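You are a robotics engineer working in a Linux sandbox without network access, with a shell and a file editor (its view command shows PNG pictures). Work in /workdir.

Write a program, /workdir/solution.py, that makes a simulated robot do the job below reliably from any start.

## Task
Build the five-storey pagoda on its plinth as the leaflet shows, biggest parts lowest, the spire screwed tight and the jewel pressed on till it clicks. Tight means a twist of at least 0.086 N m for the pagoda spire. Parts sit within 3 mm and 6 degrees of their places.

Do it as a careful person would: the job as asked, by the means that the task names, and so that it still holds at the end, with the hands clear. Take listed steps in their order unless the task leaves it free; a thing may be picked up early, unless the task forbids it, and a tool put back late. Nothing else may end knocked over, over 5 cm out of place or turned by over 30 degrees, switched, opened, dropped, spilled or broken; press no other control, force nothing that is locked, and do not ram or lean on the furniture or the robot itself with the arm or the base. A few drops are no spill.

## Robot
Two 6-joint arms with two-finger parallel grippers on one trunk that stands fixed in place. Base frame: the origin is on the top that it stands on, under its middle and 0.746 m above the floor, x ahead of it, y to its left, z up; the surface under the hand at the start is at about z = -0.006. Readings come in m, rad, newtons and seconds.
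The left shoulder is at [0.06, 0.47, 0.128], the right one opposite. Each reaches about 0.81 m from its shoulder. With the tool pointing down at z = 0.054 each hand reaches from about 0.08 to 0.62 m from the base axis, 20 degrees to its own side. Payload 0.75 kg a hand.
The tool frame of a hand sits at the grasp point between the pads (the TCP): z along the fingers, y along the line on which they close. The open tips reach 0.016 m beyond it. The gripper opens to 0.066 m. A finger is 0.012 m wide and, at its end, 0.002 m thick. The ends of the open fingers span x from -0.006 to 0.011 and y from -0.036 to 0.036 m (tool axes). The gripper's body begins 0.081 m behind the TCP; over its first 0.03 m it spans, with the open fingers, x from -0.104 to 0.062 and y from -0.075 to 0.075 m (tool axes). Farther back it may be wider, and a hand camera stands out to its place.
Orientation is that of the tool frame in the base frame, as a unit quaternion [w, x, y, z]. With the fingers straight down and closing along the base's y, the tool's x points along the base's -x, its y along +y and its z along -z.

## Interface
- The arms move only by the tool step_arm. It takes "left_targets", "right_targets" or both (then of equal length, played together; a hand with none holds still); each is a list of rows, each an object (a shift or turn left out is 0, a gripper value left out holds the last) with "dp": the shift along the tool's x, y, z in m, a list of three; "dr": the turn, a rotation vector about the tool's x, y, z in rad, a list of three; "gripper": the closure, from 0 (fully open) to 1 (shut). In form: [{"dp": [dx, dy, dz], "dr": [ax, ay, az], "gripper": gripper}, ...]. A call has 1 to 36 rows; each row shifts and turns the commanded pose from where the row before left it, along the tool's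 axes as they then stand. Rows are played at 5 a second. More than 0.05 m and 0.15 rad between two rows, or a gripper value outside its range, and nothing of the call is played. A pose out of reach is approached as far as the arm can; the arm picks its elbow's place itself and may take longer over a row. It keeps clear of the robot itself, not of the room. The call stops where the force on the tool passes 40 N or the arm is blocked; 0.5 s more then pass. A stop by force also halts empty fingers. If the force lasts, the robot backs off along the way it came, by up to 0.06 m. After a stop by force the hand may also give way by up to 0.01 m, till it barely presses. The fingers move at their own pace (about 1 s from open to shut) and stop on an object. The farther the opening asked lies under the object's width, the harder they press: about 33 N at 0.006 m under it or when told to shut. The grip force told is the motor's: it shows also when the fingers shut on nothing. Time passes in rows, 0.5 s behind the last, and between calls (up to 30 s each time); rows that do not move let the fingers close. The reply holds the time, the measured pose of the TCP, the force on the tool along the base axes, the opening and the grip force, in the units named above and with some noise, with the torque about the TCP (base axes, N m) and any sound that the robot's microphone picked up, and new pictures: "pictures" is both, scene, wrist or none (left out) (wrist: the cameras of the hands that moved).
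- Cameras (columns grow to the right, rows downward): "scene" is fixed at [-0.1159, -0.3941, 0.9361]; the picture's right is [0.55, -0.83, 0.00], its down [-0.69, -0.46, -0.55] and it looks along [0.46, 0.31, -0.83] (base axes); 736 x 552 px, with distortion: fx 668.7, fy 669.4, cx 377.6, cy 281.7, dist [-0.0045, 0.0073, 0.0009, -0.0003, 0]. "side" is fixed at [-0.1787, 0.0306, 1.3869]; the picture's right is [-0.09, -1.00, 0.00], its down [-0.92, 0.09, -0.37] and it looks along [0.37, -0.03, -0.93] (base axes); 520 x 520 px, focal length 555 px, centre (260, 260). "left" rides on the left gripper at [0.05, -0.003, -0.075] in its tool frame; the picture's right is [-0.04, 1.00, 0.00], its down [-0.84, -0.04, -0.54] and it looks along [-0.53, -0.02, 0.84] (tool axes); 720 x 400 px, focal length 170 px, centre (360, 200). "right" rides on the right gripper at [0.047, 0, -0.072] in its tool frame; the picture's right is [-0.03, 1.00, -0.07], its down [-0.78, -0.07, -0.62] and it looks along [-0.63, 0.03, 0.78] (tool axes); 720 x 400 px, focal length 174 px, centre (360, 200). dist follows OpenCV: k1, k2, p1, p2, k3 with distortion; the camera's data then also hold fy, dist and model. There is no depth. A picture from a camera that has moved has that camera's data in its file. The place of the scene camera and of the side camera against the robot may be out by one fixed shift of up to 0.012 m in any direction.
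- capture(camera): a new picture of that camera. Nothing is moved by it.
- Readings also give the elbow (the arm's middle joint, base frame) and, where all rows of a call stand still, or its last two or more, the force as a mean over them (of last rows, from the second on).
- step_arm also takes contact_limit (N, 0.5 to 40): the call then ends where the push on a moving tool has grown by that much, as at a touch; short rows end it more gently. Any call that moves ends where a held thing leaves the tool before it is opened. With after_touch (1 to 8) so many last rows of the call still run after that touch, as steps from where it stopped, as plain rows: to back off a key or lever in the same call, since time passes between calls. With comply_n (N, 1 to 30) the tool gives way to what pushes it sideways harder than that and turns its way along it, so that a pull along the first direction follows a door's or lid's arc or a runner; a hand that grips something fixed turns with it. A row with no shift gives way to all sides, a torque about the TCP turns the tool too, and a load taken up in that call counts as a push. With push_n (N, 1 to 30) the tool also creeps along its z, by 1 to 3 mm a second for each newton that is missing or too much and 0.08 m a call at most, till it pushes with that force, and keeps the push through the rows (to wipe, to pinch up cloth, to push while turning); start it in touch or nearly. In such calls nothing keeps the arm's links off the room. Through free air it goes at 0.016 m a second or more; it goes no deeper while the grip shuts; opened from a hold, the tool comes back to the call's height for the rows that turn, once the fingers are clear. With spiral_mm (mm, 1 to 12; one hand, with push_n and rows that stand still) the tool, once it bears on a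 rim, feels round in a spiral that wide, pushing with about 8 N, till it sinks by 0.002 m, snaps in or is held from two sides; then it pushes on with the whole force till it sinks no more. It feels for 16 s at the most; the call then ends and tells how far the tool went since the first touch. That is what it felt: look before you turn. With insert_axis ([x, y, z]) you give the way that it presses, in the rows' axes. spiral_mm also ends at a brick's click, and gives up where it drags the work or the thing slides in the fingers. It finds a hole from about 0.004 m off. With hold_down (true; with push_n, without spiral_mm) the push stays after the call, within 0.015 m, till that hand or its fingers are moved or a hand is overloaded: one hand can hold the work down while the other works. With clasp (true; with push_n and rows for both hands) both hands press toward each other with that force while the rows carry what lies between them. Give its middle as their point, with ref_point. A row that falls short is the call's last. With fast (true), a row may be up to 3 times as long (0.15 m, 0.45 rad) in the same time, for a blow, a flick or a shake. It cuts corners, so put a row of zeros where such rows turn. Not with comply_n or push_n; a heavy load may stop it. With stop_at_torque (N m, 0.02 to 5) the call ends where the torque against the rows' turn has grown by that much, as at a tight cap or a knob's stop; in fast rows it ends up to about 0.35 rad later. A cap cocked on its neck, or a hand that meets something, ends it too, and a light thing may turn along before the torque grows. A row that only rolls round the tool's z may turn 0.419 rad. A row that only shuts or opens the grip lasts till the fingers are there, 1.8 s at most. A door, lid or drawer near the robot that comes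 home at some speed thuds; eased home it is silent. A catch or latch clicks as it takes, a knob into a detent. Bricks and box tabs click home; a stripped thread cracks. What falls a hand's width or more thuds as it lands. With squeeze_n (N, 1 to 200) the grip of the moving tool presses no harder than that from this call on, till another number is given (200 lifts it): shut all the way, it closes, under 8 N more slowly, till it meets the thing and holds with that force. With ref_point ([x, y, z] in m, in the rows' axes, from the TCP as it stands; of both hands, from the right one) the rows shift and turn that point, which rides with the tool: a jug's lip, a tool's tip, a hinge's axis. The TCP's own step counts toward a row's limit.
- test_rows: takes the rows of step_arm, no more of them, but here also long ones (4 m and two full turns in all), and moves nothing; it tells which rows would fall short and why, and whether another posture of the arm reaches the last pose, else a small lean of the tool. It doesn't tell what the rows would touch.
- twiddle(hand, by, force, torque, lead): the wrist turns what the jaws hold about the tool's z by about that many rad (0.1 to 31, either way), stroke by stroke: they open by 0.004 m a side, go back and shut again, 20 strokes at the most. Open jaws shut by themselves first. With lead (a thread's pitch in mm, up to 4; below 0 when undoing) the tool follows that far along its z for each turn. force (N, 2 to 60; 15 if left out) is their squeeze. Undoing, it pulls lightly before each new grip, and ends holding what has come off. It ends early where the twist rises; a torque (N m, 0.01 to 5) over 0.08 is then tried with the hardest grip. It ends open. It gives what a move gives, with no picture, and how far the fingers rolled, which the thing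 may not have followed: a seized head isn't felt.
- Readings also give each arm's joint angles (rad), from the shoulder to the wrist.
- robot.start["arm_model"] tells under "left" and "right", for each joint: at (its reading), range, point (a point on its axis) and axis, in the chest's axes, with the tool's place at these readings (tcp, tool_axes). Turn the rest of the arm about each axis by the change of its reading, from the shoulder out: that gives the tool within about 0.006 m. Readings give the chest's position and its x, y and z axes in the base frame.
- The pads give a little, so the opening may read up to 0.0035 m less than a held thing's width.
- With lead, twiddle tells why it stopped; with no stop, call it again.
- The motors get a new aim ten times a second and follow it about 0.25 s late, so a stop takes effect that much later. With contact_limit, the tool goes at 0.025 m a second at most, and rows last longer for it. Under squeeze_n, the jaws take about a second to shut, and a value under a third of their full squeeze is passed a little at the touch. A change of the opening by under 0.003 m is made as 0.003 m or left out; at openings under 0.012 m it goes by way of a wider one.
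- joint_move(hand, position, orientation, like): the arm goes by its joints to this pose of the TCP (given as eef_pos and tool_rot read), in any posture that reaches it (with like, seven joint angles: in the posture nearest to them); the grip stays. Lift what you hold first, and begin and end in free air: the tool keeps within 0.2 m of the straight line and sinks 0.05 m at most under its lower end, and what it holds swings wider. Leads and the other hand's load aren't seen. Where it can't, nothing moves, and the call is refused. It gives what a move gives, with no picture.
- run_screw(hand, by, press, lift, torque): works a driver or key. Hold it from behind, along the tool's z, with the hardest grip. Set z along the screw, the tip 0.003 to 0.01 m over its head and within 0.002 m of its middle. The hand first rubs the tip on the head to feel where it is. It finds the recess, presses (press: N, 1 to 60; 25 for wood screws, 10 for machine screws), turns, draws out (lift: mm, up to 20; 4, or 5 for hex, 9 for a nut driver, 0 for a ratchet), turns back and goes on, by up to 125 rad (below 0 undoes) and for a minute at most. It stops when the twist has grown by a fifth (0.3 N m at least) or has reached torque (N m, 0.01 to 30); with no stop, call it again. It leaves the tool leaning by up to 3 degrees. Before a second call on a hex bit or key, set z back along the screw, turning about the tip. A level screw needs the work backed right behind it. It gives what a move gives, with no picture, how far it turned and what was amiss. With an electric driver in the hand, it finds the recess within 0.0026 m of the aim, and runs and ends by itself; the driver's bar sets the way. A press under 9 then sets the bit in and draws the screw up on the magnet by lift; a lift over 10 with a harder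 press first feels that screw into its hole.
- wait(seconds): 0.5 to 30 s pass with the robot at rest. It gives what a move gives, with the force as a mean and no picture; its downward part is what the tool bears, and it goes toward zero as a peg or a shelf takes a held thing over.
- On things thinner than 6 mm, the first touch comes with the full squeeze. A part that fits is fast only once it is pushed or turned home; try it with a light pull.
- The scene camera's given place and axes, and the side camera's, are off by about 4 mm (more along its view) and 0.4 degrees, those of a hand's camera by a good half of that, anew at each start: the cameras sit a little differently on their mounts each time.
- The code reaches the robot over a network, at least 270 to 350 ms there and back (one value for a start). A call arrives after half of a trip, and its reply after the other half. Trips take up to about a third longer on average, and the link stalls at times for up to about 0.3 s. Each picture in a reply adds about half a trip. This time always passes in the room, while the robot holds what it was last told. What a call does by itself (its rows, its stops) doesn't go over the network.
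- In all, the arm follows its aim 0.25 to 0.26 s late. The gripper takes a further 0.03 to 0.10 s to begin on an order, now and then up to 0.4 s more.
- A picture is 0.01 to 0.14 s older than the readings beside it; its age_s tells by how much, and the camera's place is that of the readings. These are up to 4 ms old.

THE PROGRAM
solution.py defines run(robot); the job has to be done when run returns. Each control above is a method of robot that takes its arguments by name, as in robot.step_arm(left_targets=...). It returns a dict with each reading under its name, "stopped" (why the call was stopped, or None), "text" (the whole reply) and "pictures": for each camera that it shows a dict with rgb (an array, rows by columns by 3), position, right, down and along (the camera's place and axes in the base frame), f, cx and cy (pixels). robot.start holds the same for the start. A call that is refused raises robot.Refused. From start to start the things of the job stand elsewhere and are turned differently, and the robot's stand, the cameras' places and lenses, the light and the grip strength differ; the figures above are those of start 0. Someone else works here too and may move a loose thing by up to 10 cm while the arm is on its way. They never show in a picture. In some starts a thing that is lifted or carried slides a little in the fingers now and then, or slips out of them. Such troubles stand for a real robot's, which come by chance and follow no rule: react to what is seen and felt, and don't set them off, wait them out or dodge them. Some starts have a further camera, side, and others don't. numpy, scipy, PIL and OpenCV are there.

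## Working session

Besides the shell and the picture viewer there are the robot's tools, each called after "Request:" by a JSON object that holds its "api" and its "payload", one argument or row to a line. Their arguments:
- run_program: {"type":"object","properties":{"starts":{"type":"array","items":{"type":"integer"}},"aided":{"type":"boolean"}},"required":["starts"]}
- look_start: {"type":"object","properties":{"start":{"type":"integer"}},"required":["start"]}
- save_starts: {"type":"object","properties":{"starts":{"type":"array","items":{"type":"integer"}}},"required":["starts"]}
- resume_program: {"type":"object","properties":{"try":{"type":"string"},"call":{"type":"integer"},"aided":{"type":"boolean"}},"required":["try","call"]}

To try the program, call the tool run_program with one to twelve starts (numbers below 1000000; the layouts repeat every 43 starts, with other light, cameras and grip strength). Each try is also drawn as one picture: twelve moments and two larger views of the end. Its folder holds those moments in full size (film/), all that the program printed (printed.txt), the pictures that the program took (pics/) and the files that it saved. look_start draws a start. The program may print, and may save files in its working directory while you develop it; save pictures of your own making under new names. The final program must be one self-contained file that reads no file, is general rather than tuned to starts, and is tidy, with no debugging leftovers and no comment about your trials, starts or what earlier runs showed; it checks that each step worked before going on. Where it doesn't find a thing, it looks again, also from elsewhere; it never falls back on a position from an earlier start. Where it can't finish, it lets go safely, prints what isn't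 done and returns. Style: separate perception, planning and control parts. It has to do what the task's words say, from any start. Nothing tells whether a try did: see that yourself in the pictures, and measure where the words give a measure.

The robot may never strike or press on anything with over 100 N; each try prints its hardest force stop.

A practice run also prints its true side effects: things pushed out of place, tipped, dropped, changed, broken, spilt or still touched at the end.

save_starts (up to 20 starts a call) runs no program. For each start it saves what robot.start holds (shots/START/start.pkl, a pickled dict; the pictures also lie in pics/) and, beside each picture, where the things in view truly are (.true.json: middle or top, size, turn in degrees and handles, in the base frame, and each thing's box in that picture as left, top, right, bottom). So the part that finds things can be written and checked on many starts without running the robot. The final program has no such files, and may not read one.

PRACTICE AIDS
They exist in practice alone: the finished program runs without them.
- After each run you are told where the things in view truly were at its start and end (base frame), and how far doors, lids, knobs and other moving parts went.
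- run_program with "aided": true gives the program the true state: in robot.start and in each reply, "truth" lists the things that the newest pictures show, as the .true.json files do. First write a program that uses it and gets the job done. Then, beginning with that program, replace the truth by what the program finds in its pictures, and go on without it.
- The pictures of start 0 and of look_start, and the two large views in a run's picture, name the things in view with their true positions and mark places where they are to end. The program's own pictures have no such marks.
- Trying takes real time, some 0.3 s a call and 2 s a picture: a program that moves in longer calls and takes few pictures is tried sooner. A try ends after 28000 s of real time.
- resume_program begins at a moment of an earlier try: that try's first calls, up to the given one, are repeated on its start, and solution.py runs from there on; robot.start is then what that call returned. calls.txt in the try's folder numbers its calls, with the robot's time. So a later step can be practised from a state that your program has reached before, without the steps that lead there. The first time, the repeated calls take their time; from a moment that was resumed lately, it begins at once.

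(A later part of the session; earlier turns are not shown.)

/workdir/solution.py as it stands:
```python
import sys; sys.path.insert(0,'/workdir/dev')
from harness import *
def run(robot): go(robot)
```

```bash
cd /workdir && sed -n '/STEP put the spire/,$p' runs/033_start3/say.txt | sed 's/np.float64//g; s/ \(ro[0-3]\|st[0-4]\|pl\):[0-9]*\/[0-9]*//g' | cut -c1-150
```

```text
365 STEP put the spire on 0 t 887.4
367 look r  |  UNSEEN
367 search sp[-1.8  2.8 -6.3] 99/94 | not
369 look r sp:8/6 | sp[-2.   0.1 -2.4] 95/94
369 search sp[-2.   0.1 -2.4] 95/94 | not
369 pick ((2.0), 'right', -45, False)
373 look r sp:8/2 | sp[-2.4  0.1 -2. ] 94/94
373 search | not
375 settle [ 0.4  0.   0.5 -8.4  3.5 -3.9] b -1.0
376 look r sp:9/0 | sp[-2.5  0.1 -2. ] 94/94
376 search | not
378 settle [-0.  -0.7  0.1 -1.9  0.  -3.8] b -0.7
381 look r sp:9/2 | sp[-3.   0.6 -1.4] 93/94
381 held [  0.2   0.1  -0.9 -16.1   6.8  -4.2] gap 0.2
384 look r ro4:9/4 sp:9/2 | sp[-3.6 -0.  -0.7] 2/3 ro4[-3.5  0.  -2.1] 0/0
390 settle [-0.8  0.4  0.4 -1.4  7.   2.2] b -2.1
391 look r ro4:9/1 sp:9/2 | sp[-2.9  0.4 -0.4] 1/1
394 settle [-0.5  0.   0.1 -3.   9.2  4.3] b -1.2
397 lower [-0.4 -0.1 -6.4 -0.6  6.1  6.6] b -1.5
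401 lower [ -0.1   0.2  -3.7 -14.9   6.1  15.3] b 3.0
404 look r ro4:9/1 sp:9/0 | sp[-3.3  0.4 -0.5] 1/0
404 STEP screw the spire tight 0 t 980.5
404 strokes ('left', array([  30.  ,   -2.37,  -67.37, -132.37]))
408 look l ro4:8/2 sp:9/0 | sp[-3.6  0.5 -1.8] 0/0
411 settle [ 1.   0.1  0.3 -0.3  4.3  0.3] b -3.8
414 stroke 130 0.06 False
415 look l ro4:8/6 sp:8/0 |
415 watch [-1. -1. -2. -2. -3.] [0, -1, -1, -1, -2] (8.0, -174.0, [0.227, 0.297]) h 1.7
416 settle [ 0.2  0.2  0.2  1.6 -0.6 -3.2] b -4.1
419 stroke 130 0.06 False
420 settle [-0.3  0.4  0.6  5.9 -0.9  3.6] b -3.8
423 stroke 130 0.06 False
424 settle [ 0.1  0.1  1.4 -3.5 -2.9 -1.6] b -4.2
427 stroke 130 0.06 False
428 settle [ 0.2 -0.5  0.9  3.9  0.2  0.7] b -4.4
431 stroke 130 0.06 False
432 look l ro4:8/6 sp:8/3 |
432 watch [-1. -2. -4. -4. -7.] [-1, -2, -4, -4, -7] (8.0, 29.0, [0.226, 0.296]) h 0.7
433 settle [ 0.2 -0.3  1.3 -0.6 -0.7 -0.1] b -3.2
436 stroke 130 0.06 False
437 settle [ 0.2 -0.   0.8 -3.1 -0.9  2.9] b -3.5
440 stroke 130 0.06 False
442 settle [-0.5 -0.3 -0.2 -5.8  4.2 -5.4] b -4.6
445 stroke 130 0.06 True
446 look l ro4:9/3 sp:9/1 |
446 watch [-1. -2. -4. -4. -7.] [-1, -2, -4, -4, -7] (8.0, 128.0, [0.226, 0.295]) h 0.3
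448 settle [-0.1 -0.5  1.8  0.6 -2.  -3. ] b -0.3
451 stroke 34 0.11 False
452 look l ro4:9/2 sp:8/1 |
452 watch [-2. -3. -5. -6. -9.] [-2, -4, -6, -7, -9] (8.0, 97.0, [0.226, 0.295]) h 0.0
453 settle [-1.2  0.4  0.1  2.4 -2.9 -1.8] b -3.3
456 stroke 34 0.11 False
457 settle [ 0.8  0.1 -0.5  4.3  4.1  2. ] b -3.6
460 stroke 130 0.06 True
461 look l ro4:9/1 sp:9/0 |
461 watch [-2. -3. -5. -6. -9.] [-2, -5, -7, -8, -10] (8.0, 79.0, [0.226, 0.295]) h 0.1
463 settle [-0.3 -0.6  0.3 -7.6  7.3 -0.9] b -2.0
466 stroke 34 0.11 False
467 look l ro4:10/4 sp:8/0 |
467 watch [-2. -3. -5. -6. -6.] [-2, -5, -7, -7, -6] (8.0, 76.0, [0.226, 0.295]) h -0.1
468 settle [-0.2  0.3  1.4 -0.9 -2.3  6.6] b -2.8
471 stroke 34 0.11 False
472 look l ro4:9/0 sp:8/0 |
472 watch [-1. -2. -4. -5. -5.] [-2, -5, -7, -5, -5] (8.0, 71.0, [0.226, 0.295]) h -0.1
473 settle [ 1.   0.8 -0.1  5.9 -1.   2.6] b -3.8
476 stroke 130 0.06 True
477 look l ro4:9/6 sp:9/0 |
477 watch [-2. -4. -6. -7. -8.] [-2, -5, -7, -8, -10] (8.0, 66.0, [0.226, 0.295]) h -0.0
479 settle [-0.3 -0.8  0.4 -2.6  4.1  2. ] b -0.7
482 stroke 34 0.11 True
483 look l ro4:9/1 sp:8/0 |
483 watch [-2. -4. -6. -7. -9.] [-2, -5, -7, -7, -9] (8.0, 67.0, [0.226, 0.295]) h -0.0
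485 settle [  0.8  -0.1   0.4 -19.5   2.5  -0.4] b -2.9
488 stroke 34 0.11 False
489 look l ro4:9/9 sp:8/0 |
489 watch [-1. -3. -5. -5. -4.] [-2, -5, -6, -6, -4] (8.0, 72.0, [0.226, 0.295]) h -0.3
490 settle [-1.4 -0.4 -0.2 -0.3  5.1  2.4] b -3.3
493 stroke 34 0.11 False
494 look l ro4:9/1 sp:8/0 |
494 watch [-2. -4. -6. -7. -6.] [-3, -5, -7, -8, -6] (8.0, 69.0, [0.226, 0.295]) h -0.3
496 settle [ 1.   0.1 -0.7  2.4  0.1  2.5] b -3.1
499 stroke 130 0.06 True
500 look l ro4:9/4 sp:9/0 |
500 watch [-2. -4. -7. -8. -8.] [-2, -5, -7, -9, -10] (8.0, 66.0, [0.226, 0.295]) h -0.1
502 settle [-0.4 -0.3  0.8 -5.3  1.3  0.7] b -1.7
505 stroke 34 0.11 True
507 STEP square the storeys up 0 t 1305.2
507 strokes ('left', array([  30.  ,   -2.39,  -67.39, -132.39]))
510 look l ro4:8/12 sp:9/1 | sp[-3.3 -0.4 -2.5] 0/0
512 look l ro4:9/1 sp:9/0 |
512 watch [-2. -4. -6. -8. -6.] [-3, -5, -7, -9, -7] (8.0, 68.0, [0.226, 0.295]) h -0.2
513 settle [-0.4 -0.7  1.3 -2.1 -3.8 -4.2] b -2.6
516 stroke -7 0.06 False
517 look l ro4:9/0 sp:9/0 |
517 watch [-1. -3. -4. -3.  1.] [-2, -4, -6, -4, 0] (8.0, 75.0, [0.226, 0.295]) h -0.1
519 settle [ 0.1 -0.2  0.5 -4.   3.7  3.1] b -3.0
522 stroke 0 0.06 False
523 look l ro4:8/0 sp:8/0 |
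523 watch [-1. -2. -3. -1.  2.] [-2, -4, -6, -4, 0] (8.0, 75.0, [0.226, 0.295]) h -0.2
525 STEP put the jewel on 0 t 1336.5
528 look r |  UNSEEN
528 search je[-1.1 -1.7  1.6] 89/90 | not
531 look r je:9/0 | je[-2.5  0.1 -1.8] 91/90
531 search je[-2.5  0.1 -1.8] 91/90 | not
531 pick ((2.9), 'right', -90, False)
534 look r je:9/0 | je[-2.7  0.  -1.7] 91/90
534 search | not
535 settle [ 0.1 -0.3 -0.8 -2.   1.9 -0.7] b -0.4
536 look r je:9/0 | je[-2.8  0.  -1.7] 92/90
536 search | not
538 settle [ 0.3  0.2  0.1 -3.4 -3.2 -8.6] b 0.9
541 look r je:8/2 | je[-3.   0.1 -2.1] 91/90
541 held [-0.6  0.2 -0.4 -8.5 -4.3  0.6] gap -0.7
544 look r sp:9/0 je:8/11 | je[-3.2  0.  -1.6] 0/0 sp[-3.5  0.2 -2.3] 0/0
546 settle [ 0.5  0.  -0.5  0.9 -3.5  1.1] b 0.3
547 look r ro4:8/1 sp:9/1 je:7/1 | je[-2.9  0.1 -1.2] 0/0
548 settle [ 0.2 -0.2  0.1  0.4 -0.8  2.1] b -1.0
551 lower [ 0.4  0.4 -2.   1.4  7.8 -0.2] b 0.3
551 lower [ 0.4  0.4 -2.   1.4  7.8 -0.2] b 0.3
554 look r ro4:8/1 sp:9/0 je:7/2 | je[-2.6  0.1 -2.4] 0/0
554 STEP press the jewel till it clicks 0 t 1417.3
558 look l ro4:9/2 sp:9/0 je:9/0 | sp[-4.3  1.  -2.3] 0/0
561 settle [-0.6  0.4 -0.   1.6 -1.3 -2.3] b 0.9
565 lower [ 0.6  0.4 -0.9 10.  -3.7 -1.4] b 2.5
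566 press [ 0.4  0.5 -0.4  7.7 -4.3 -3.2] 8.3 
567 press [ 0.4  0.2 -0.3  2.1 -3.   0.1] 11.9 
568 press [ 0.4 -0.3  0.6 -6.  -4.2  0.2] 12.3 snap
571 STEP clear the hands left t 1455.3
572 PRINT The pagoda is built.
```

```bash
cd /workdir && wc src/*.py && cat build.sh
```

```text
   110    373   2947 src/00_geometry.py
   172   1131   8852 src/10_shapes.py
   172   1218   9997 src/20_vision.py
    68    428   3684 src/25_arm.py
   235   1204  11201 src/30_estimate.py
   236   1490  13806 src/35_sight.py
   118    842   7198 src/40_plan.py
   169   1198   9695 src/45_grips.py
   244   1413  12704 src/50_control.py
   435   2104  20611 src/60_job.py
  1959  11401 100695 total
#!/bin/bash
# joins src/*.py into lib.py (dev import) ; "final" also writes solution.py
cd /workdir; python3 - "$@" <<'P'
import glob,sys
s='\n\n'.join(open(f).read() for f in sorted(glob.glob('src/*.py')))
open('dev/lib.py','w').write(s)
if 'final' in sys.argv: open('solution.py','w').write(s)
P
```

```bash
cd /workdir && cat src/00_geometry.py src/10_shapes.py src/20_vision.py
```

```text
"""Builds the five-storey model pagoda with two arms.

Perception fits 3D models of the parts to the hand cameras' pictures and keeps one Kalman filter over
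the parts' poses, their common scale and the arms' reading errors. Planning picks grips, regrips and
paths. Control drives the soft joints, and the job ties the steps together and checks each of them.
Lengths are in metres unless a name or a comment says millimetres.
"""
import functools
import itertools
from collections import Counter, namedtuple

import cv2
import numpy as np
from scipy.ndimage import binary_dilation, binary_erosion, gaussian_filter, maximum_filter
from scipy.spatial import ConvexHull, cKDTree
from scipy.spatial.transform import Rotation

# ======================================================================================================
# Geometry
# ======================================================================================================

MM = 0.001
DEG = np.pi / 180
X, Y, Z = np.eye(3)
HANDS = ("left", "right")
norm = np.linalg.norm


def turn(vector):
    return cv2.Rodrigues(np.asarray(vector, float))[0]


def turn_vector(matrix):
    return Rotation.from_matrix(matrix).as_rotvec()


def frame(rotation=None, place=(0, 0, 0)):
    pose = np.eye(4)
    pose[:3, 3] = place
    if rotation is not None:
        pose[:3, :3] = rotation
    return pose


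def frame_of_axes(axes, place):
    u, _, vt = np.linalg.svd(np.transpose(axes))
    return frame(u @ vt, place)


def shift(vector):
    return frame(None, vector)


def spin(vector):
    return frame(turn(vector))


def inverse(pose):
    return frame(pose[:3, :3].T, -pose[:3, :3].T @ pose[:3, 3])


def apply(pose, points):
    return points @ pose[:3, :3].T + pose[:3, 3]


def twist(step):
    """The pose given by a shift and a rotation vector."""
    return frame(turn(step[3:]), step[:3])


def untwist(pose):
    return np.r_[pose[:3, 3], turn_vector(pose[:3, :3])]


def cross(a, b):
    return a[..., [1, 2, 0]] * b[..., [2, 0, 1]] - a[..., [2, 0, 1]] * b[..., [1, 2, 0]]


def adjoint(pose):
    """Takes a small twist from the axes of a pose to those of its parent."""
    matrix = np.zeros((6, 6))
    matrix[:3, :3] = matrix[3:, 3:] = pose[:3, :3]
    matrix[:3, 3:] = cross(pose[:3, 3], pose[:3, :3].T).T
    return matrix


def between(start, end, share):
    step = untwist(inverse(start) @ end)
    return start @ twist(step * share)


def unit(vector):
    return vector / (norm(vector, axis=-1, keepdims=True) + 1e-12)


def heading(vector):
    return np.arctan2(vector[1], vector[0])


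def angle(a, b):
    return np.arccos(np.clip(unit(a) @ unit(b), -1, 1))


def wrap(value, period=2 * np.pi):
    return (value + period / 2) % period - period / 2


def spread(shift_mm, turn_deg):
    """Covariance of a twist from its standard deviations, each one number or three."""
    return np.diag(np.r_[np.ones(3) * shift_mm * MM, np.ones(3) * turn_deg * DEG] ** 2)
# ======================================================================================================
# The kit: shapes at their nominal size, z up, origin in the middle of the foot
# ======================================================================================================

RED, WOOD, STONE, TILE, BRASS, STEEL, HOLE, PAPER, FELT, FINGER, ROBOT, ROOM = range(12)


class Shape:
    """A union of convex pieces, each given as (corners in mm, material). `plainness` tells from an edge's ends
    and material how plainly it shows in pictures, from 0 to 1."""

    def __init__(self, pieces, plainness=lambda ends, material: 1):
        planes, edges, faces, weights, self.firsts, self.corners = [], [], [], [], [], []
        self.materials = np.array([material for _, material in pieces])
        for corners, material in pieces:
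            corners = np.array(corners, float) * MM
            hull = ConvexHull(corners)
            _, first, face = np.unique(hull.equations[:, :3].round(4) + 0.0, axis=0,
                                       return_index=True, return_inverse=True)
            for i, k in np.argwhere(face[:, None] < face[hull.neighbors]):
                ends = corners[np.delete(hull.simplices[i], k)]
                if plainness(ends, material):
                    weights.append(plainness(ends, material))
                    edges.append([*ends, corners.mean(0)])
                    faces.append([len(planes) + face[i], len(planes) + face[hull.neighbors[i, k]], material])
            self.firsts.append(len(planes))
            self.corners.append(corners)
            planes.extend(hull.equations[first])
        self.planes, self.plainness = np.array(planes), np.array(weights, float)
        self.edges, self.faces = np.reshape(edges, (-1, 3, 3)), np.reshape(faces, (-1, 3)).astype(int)
        self.points = np.vstack(self.corners)
        self.middle = (self.points.min(0) + self.points.max(0)) / 2
        self.radius = norm(self.points - self.middle, axis=1).max()

    def hit(self, origin, rays):
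        """Depth and material of each ray's first hit; infinite depth where it misses."""
        slope = rays @ self.planes[:, :3].T + 1e-12
        depth = -(self.planes[:, :3] @ origin + self.planes[:, 3]) / slope
        entry = np.maximum.reduceat(np.where(slope < 0, depth, -np.inf), self.firsts, axis=1)
        leave = np.minimum.reduceat(np.where(slope > 0, depth, np.inf), self.firsts, axis=1)
        entry = np.where((entry < leave) & (entry > 0), entry, np.inf)
        return entry.min(1), self.materials[entry.argmin(1)]

    def distance(self, points):
        """Roughly how far each point lies outside; negative inside."""
        heights = points @ self.planes[:, :3].T + self.planes[:, 3]
        return np.maximum.reduceat(heights, self.firsts, axis=1).min(1)


@functools.lru_cache(maxsize=64)
def skin(shape):
    """Points all over a shape."""
    spacing = np.clip(shape.radius / 10, 0.004, 0.02)
    points = [np.linspace(a, b, int(norm(b - a) / spacing) + 2) for a, b, _ in shape.edges]
    lines = [np.arange(low, high, 1.5 * spacing) for low, high in zip(shape.points.min(0), shape.points.max(0))]
    grid = np.array(box(*lines))
    return np.vstack([*points, grid[np.abs(shape.distance(grid) + spacing / 2) < spacing / 2]])


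def square(*levels):
    """Corners of a square solid from (width, height) levels."""
    return [(x * w / 2, y * w / 2, z) for w, z in levels for x in (-1, 1) for y in (-1, 1)]


def lathe(*levels, sides=16):
    """Corners of a round solid from (diameter, height) levels."""
    angles = np.arange(sides) * 2 * np.pi / sides
    grow = 1 / (1 + np.cos(np.pi / sides))
    return [(grow * d * np.cos(a), grow * d * np.sin(a), z) for d, z in levels for a in angles]


def box(*ranges):
    return list(itertools.product(*ranges))


class Part:
    """One piece of the kit. `seat` is the height at which the next piece sits on it, `hold` the
    (width, lowest, highest) of the stretch that the fingers take, `bulk` a plain body for clearances, and
    `proud` how far over its place it rests before it is fastened."""

    def __init__(self, name, kind, shape, bulk, seat, hold, proud=0):
        self.name, self.kind, self.shape = name, kind, shape
        self.bulk = Shape([(corners, ROOM) for corners in bulk])
        self.seat, self.proud = seat * MM, proud * MM
        self.hold_width, self.hold_low, self.hold_high = np.array(hold) * MM
        self.width = 2 * shape.points[:, 0].max()
        self.height = shape.points[:, 2].max()
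        self.round = kind in ("spire", "jewel")


def make_plinth():
    steps = [square((120, 0), (120, 10)), square((97.4, 10), (97.4, 19))]
    peg = square((27.2, 19), (27.2, 26.1), (23.4, 28.7))
    shape = Shape([(steps[0], STONE), (steps[1], STONE), (peg, WOOD)])
    return Part("plinth", "plinth", shape, steps + [peg], 19, (27.2, 19, 26))


def make_storey(rank, size):
    width, height, peg_width = 53.5 - 5.57 * rank, 20.1 if rank else 27.8, 24.23 - 3.25 * rank
    top = height + (27.4 if rank < 4 else 17.4)
    body = square((width, 0), (width, height))
    peg = square((peg_width, height), (peg_width, top - 2.6), (peg_width - 3.8, top))
    pieces = [(body, RED), (peg, WOOD)]
    if rank == 4:
        pieces.append((lathe((4.8, top), (4.8, 50.2), sides=8), STEEL))

    def plainness(ends, _):
        return 1 if ends[:, 2].min() > 0 else 0.3  # the walls are broken up by doors and windows

    return Part(f"{size} storey", "storey", Shape(pieces, plainness), [corners for corners, _ in pieces],
                height, (peg_width, height, top - 2.6))


def make_roof(rank, size):
    eave, collar = 59.6 - 4.625 * rank, (51.9, 46.3, 40.8, 35.3, 26.2)[rank]
    hole = 24.57 - 3.24 * rank
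    balcony = square((collar, 11.3), (collar, 18.55))
    pieces = [(balcony, RED), (square((hole, 18.5), (hole, 18.6)), HOLE)]
    marks = (-1, -0.75, -0.4, 0.4, 0.75, 1)
    for side, span in itertools.product(range(4), zip(marks, marks[1:])):
        wedge = [(r, r * u, z) for u in span for r, z in
                 ((eave, 3.7 * abs(u) ** 3), (eave, 2.9 + 3.7 * abs(u) ** 3), (collar / 2, 1), (collar / 2, 10.6))]
        pieces.append((np.array(wedge) @ turn(Z * side * np.pi / 2), TILE))

    def plainness(ends, material):
        on_rim = np.abs(ends[:, :2]).max(1).min() > 0.99 * eave * MM
        return 0.3 * on_rim if material == TILE else 1  # eaves are easily taken for their shadows

    skirt = square((2 * eave, 0), (2 * eave, 4), (collar, 11))
    return Part(f"{size} roof", "roof", Shape(pieces, plainness), [skirt, balcony], 18.55, (collar, 11.65, 18.55))


def make_spire():
    pieces = [lathe((20, 0), (20, 11.3), (12.5, 15.2)), lathe((4.7, 15), (4.7, 67), (3, 68.4), sides=8)]
    for ring in range(9):
        diameter, low = 17.1 - 0.55 * ring, 19.8 + 4.535 * ring
        pieces.append(lathe((diameter, low), (diameter, low + 2.1)))
    pieces.append(lathe((10.9, 59.9), (10.9, 61.7)))
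    bulk = lathe((20, 0), (20, 11), (12, 61.7), (4, 68.4), sides=8)
    return Part("spire", "spire", Shape([(piece, BRASS) for piece in pieces]), [bulk], 61.7, (16.3, 22, 34), 2.5)


def make_jewel():
    levels = (10.5, 0), (12.4, 3), (12.7, 7), (12.4, 11), (9.4, 14), (0.8, 18.3)
    shape = Shape([(lathe(*levels), BRASS)])
    return Part("jewel", "jewel", shape, [lathe(*levels, sides=8)], 18, (12.7, 3, 11), 1.3)


SIZES = ("biggest", "big", "medium", "small", "smallest")
PLINTH, SPIRE, JEWEL = make_plinth(), make_spire(), make_jewel()
STOREYS = [make_storey(*entry) for entry in enumerate(SIZES)]
ROOFS = [make_roof(*entry) for entry in enumerate(SIZES)]
PARTS = [PLINTH, *itertools.chain(*zip(STOREYS, ROOFS)), SPIRE, JEWEL]  # in the leaflet's order


@functools.lru_cache(maxsize=8)
def make_fingers(gap):
    """Both fingers in the axes of the tool: the pointed blades and, roughly, the brackets behind them."""
    waist = box((-17.8,), (4.7, 17.2), (-30,)) + box((18.1,), (4.7, 22.45), (-30,))
    blade = box((-0.95, 8.86), (0, 1.66), (16.5,)) + waist
    root = waist + box((-25,), (6.7, 24), (-50,)) + box((21,), (6, 29), (-44,))
    bracket = box((-25, 23), (6, 40), (-85, -43)) + box((27,), (6, 40), (-62, -49))
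    return Shape([((corners + Y * gap / MM / 2) * [1, side, 1], material) for side in (-1, 1)
                  for corners, material in ((blade, FINGER), (root, ROBOT), (bracket, ROBOT))],
                 lambda ends, material: ends[:, 2].max() > 0)


BOARD_HEIGHT = 7.6 * MM
LEAFLET = Shape([(box((0, 193), (-210, 210), (0,)) + box((186, 193), (-210, 210), (265,)), PAPER)])
MAST = Shape([(lathe((85, 0), (85, 70), sides=8), ROBOT),
              (lathe((50, 70), sides=8) + box((-140, -60), (-25, 25), (500,)), ROBOT)])
ARM_FOOT = Shape([(box((-200, 102), (-102, 102), (-6, 0)), ROBOT), (lathe((125, 0), (125, 150), sides=8), ROBOT)])
# ======================================================================================================
# Perception: pictures, colours and the fit of a shape's outline to a picture
# ======================================================================================================

Outline = namedtuple("Outline", "points normals inside outside plainness")
Fit = namedtuple("Fit", "pose information pull quality count")


def soft(value):
    return 1 / (1 + np.exp(-np.clip(value, -20, 20)))


def warmth_of(colours):
    return np.log(colours + 8) @ np.float32([0.5, 0.5, -1])


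def likeness(colours, ground_warmth):
    """How well white-balanced colours suit each material, from 0 to 1, along a new last axis.
    Brass is told by being warmer than the ground behind it."""
    r, g, b = np.moveaxis(np.log(colours + 8), -1, 0)
    tint, warmth = np.abs(r - g) + np.abs(g - b), warmth_of(colours)
    red = soft((r - g - 0.38) * 18) * soft((r - 2 * g + b + 0.05) * 12)
    black = soft((4.4 - np.maximum(r, b)) * 7)
    by_material = {
        RED: red,
        WOOD: soft((warmth - 0.14) * 25) * soft((0.33 - r + g) * 16) * soft((g - 4.1) * 6),
        STONE: soft((0.16 - tint) * 35) * soft((g - 4.2) * 8),
        TILE: soft((0.04 - warmth) * 25) * soft((4.78 - g) * 5),
        BRASS: soft((warmth - ground_warmth - 0.16) * 18) * (1 - red),
        STEEL: soft((0.25 - tint) * 16),
        HOLE: soft((4.6 - r) * 4),
        PAPER: soft((0.16 - tint) * 35) * soft((g - 4.4) * 10),
        FELT: soft((-0.05 - warmth) * 30),
        FINGER: black * soft((0.5 - tint) * 10),
        ROBOT: black,
        ROOM: soft((np.maximum(r, b) - 3.7) * 8),
    }
    return np.stack([by_material[material] for material in range(ROOM + 1)], -1)


class Picture:
    """A pinhole picture. Poses handed to it are in its camera's axes and may hold a scale."""

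    def __init__(self, shot, gains=1.0, table_warmth=0.5):
        self.rgb = shot["rgb"].astype(np.float32) * np.float32(gains)
        self.table_warmth = table_warmth
        self.focal = shot["f"]
        self.centre = np.array([shot["cx"], shot["cy"]]) - 0.5
        self.size = np.array(self.rgb.shape[1::-1])

    def suits(self):
        suits = likeness(self.rgb, self.table_warmth)
        suits[..., BRASS] = np.maximum(suits[..., BRASS], 0.4 * suits[..., WOOD])  # its highlights are pale
        return suits

    def suits_at(self, pixels, materials):
        columns, rows = np.moveaxis(np.clip(pixels + 0.5, 0, self.size - 1).astype(int), -1, 0)
        return self.suits[rows, columns, materials]

    def project(self, points):
        return self.centre + self.focal * points[..., :2] / np.maximum(points[..., 2:], 1e-3)

    def rays(self, pixels):
        pixels = np.atleast_2d(pixels)
        return np.c_[(pixels - self.centre) / self.focal, np.ones(len(pixels))]

    def contains(self, pixels, margin=0):
        return ((pixels > margin) & (pixels < self.size - 1 - margin)).all(-1)

    def colours(self, pixels):
        pixels = pixels.astype(np.float32)
        return cv2.remap(self.rgb, pixels[..., 0], pixels[..., 1], cv2.INTER_LINEAR,
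                         borderMode=cv2.BORDER_REPLICATE)

    def cast(self, things, pixels):
        """Depth and material that each pixel would show of the (shape, pose) things."""
        rays = self.rays(pixels)
        ways = unit(rays)
        depth, material = np.full(len(rays), np.inf), np.full(len(rays), ROOM)
        for shape, pose in things:
            middle = apply(pose, shape.middle)
            near = np.flatnonzero(middle @ middle - (ways @ middle) ** 2 < (1.15 * shape.radius) ** 2)
            if len(near):
                back = np.linalg.inv(pose)
                found, made_of = shape.hit(back[:3, 3], rays[near] @ back[:3, :3].T)
                closer = found < depth[near]
                depth[near[closer]], material[near[closer]] = found[closer], made_of[closer]
        return depth, material

    def outline(self, shape, pose, others, spacing=2.0):
        """Points on the visible borders between the shape's materials and whatever lies behind them."""
        facing = shape.planes[:, :3] @ np.linalg.inv(pose)[:3, 3] + shape.planes[:, 3] > 0
        edges = apply(pose, shape.edges)
        chosen = np.flatnonzero((facing[shape.faces[:, 0]] != facing[shape.faces[:, 1]])
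                                & (edges[:, :2, 2].min(1) > 0.008))
        first, last, inner = np.moveaxis(edges[chosen], 1, 0)
        run = self.project(last) - self.project(first)
        normals = unit(run[:, ::-1] * [1, -1])
        inward = self.project(0.99 * first + 0.01 * inner) - self.project(first)
        normals *= -np.sign((normals * inward).sum(1))[:, None]
        lengths = np.minimum(norm(run, axis=1), 40 * spacing)
        marks = np.arange(spacing / 2, lengths.sum(), spacing)
        edge = np.searchsorted(np.cumsum(lengths), marks)
        share = ((np.cumsum(lengths)[edge] - marks) / lengths[edge])[:, None]
        points = shape.edges[chosen[edge], 0] * share + shape.edges[chosen[edge], 1] * (1 - share)
        placed = apply(pose, points)
        shown = self.contains(self.project(placed), 3)
        points, placed, edge = points[shown], placed[shown], edge[shown]
        normals, inside = normals[edge], shape.faces[chosen[edge], 2]
        probes = self.project(placed) + np.array([-0.1, 0.1, -1.8, 1.8])[:, None, None] * normals
        depth, seen = (found.reshape(4, -1) for found in self.cast([(shape, pose), *others], probes.reshape(-1, 2)))
        clear = ((seen[0] == inside) & (seen[2] == inside) & (seen[1] != inside) & (seen[3] == seen[1])
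                 & (seen[1] != ROBOT) & (depth[1] > placed[:, 2] - 0.002) & (depth[0] > placed[:, 2] - 0.006))
        plainness = shape.plainness[chosen[edge]] * np.where(np.isin(inside, (WOOD, STEEL)) & (seen[1] == ROOM), 0.4, 1)
        return Outline(points[clear], normals[clear], inside[clear], seen[1, clear], plainness[clear])

    def find_edges(self, pixels, outline, reach):
        """For each outline point: how far along its normal the real edge lies, and how sure that is."""
        steps = np.arange(-np.ceil(reach) - 3, np.ceil(reach) + 3.1, 0.5)
        along = outline.normals[:, None]
        colours = self.colours(pixels[:, None] + steps[:, None] * along)
        behind = colours[:, -3:].mean(1, keepdims=True)
        ground_warmth = np.clip(warmth_of(behind) * (1 - likeness(behind, 0)[..., RED]), 0.05, self.table_warmth)
        suits, rows = likeness(colours, ground_warmth), np.arange(len(pixels))
        inside, outside = suits[rows, :, outline.inside], suits[rows, :, outline.outside]
        k, roots = np.arange(6, len(steps) - 6), np.sqrt(colours)
        score = (np.sqrt(norm(roots[:, k + 2] - roots[:, k - 2], axis=2))
                 * (inside[:, k - 3] + inside[:, k - 5]) / 2
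                 * (1 - 0.4 * (inside[:, k + 3] + inside[:, k + 5])) * (0.1 + 0.9 * outside[:, k + 4]))
        best = (score * np.exp(-0.6 * (steps[k] / reach) ** 2)).argmax(1)
        offsets, window = steps[k[best]], np.arange(-2.5, 2.6, 0.5)
        for _ in range(2):
            colours = self.colours(pixels[:, None] + (offsets[:, None] + window)[..., None] * along)
            before = colours[:, :3].mean(1)
            change = colours[:, -3:].mean(1) - before
            contrast = norm(change, axis=1) + 1e-6
            passed = np.einsum("nkc,nc->nk", colours[:, 2:-2] - before[:, None], change) / contrast[:, None] ** 2
            offsets = offsets + np.clip((0.5 - passed.clip(-0.2, 1.2).mean(1)) * 3.5, -1.5, 1.5)
        return offsets, np.clip(score[rows, best] / 0.6, 0, 1) ** 2 * np.clip((contrast - 6) / 20, 0, 1)

    def fit(self, shape, start, doubt, others=(), scale=1.0, rounds=9):
        """Moves a shape from the pose `start`, whose covariance is `doubt`, onto its edges in the picture.
        The edges' evidence on a twist from the fitted pose comes back as a Gaussian in information form."""
        sized, stiffness = np.diag([scale, scale, scale, 1]), np.linalg.inv(doubt)
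        pose, reach, result = start, None, None
        spacing = np.clip(shape.radius * self.focal / norm(apply(start, shape.middle)) / 14, 0.7, 3)
        for _ in range(rounds):
            outline = self.outline(shape, pose @ sized, others, spacing)
            if len(outline.points) < 12:
                return None
            placed = apply(pose, outline.points * scale)
            lever = np.c_[outline.normals, -(outline.normals * placed[:, :2]).sum(1) / placed[:, 2]]
            lever = (lever * self.focal / placed[:, 2:]) @ pose[:3, :3]
            slopes = np.c_[lever, cross(outline.points * scale, lever)]
            if reach is None:
                reach = np.clip(2.5 * np.sqrt(((slopes @ doubt) * slopes).sum(1).mean()), 2, 12)
            offsets, sure = self.find_edges(self.project(placed), outline, reach)
            weights = outline.plainness * sure / (1 + (offsets / (0.3 * reach)) ** 2) * spacing / (0.5 * reach) ** 2
            slopes = np.c_[slopes, np.ones(len(slopes))]  # blur widens or narrows an outline as a whole
            full, pull = slopes.T @ (slopes * weights[:, None]), slopes.T @ (weights * offsets)
            blur = full[:6, 6] / (full[6, 6] + 1 / 0.15 ** 2)
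            information = full[:6, :6] - np.outer(blur, full[6, :6])
            pull = pull[:6] - blur * pull[6]
            step = np.linalg.solve(information + stiffness, pull + stiffness @ untwist(inverse(pose) @ start))
            pose, moved = pose @ twist(step), slopes[:, :6] @ step
            quality = np.average((np.abs(offsets - moved) < 1) & (sure > 0.15), weights=outline.plainness)
            result = Fit(pose, information, pull - information @ step, quality, len(sure) * spacing)
            if reach <= 2 and np.abs(moved).mean() < 0.15:
                break
            reach = max(2, min(reach, max(0.6 * reach, 3 * np.abs(moved).mean())))
        return result
```

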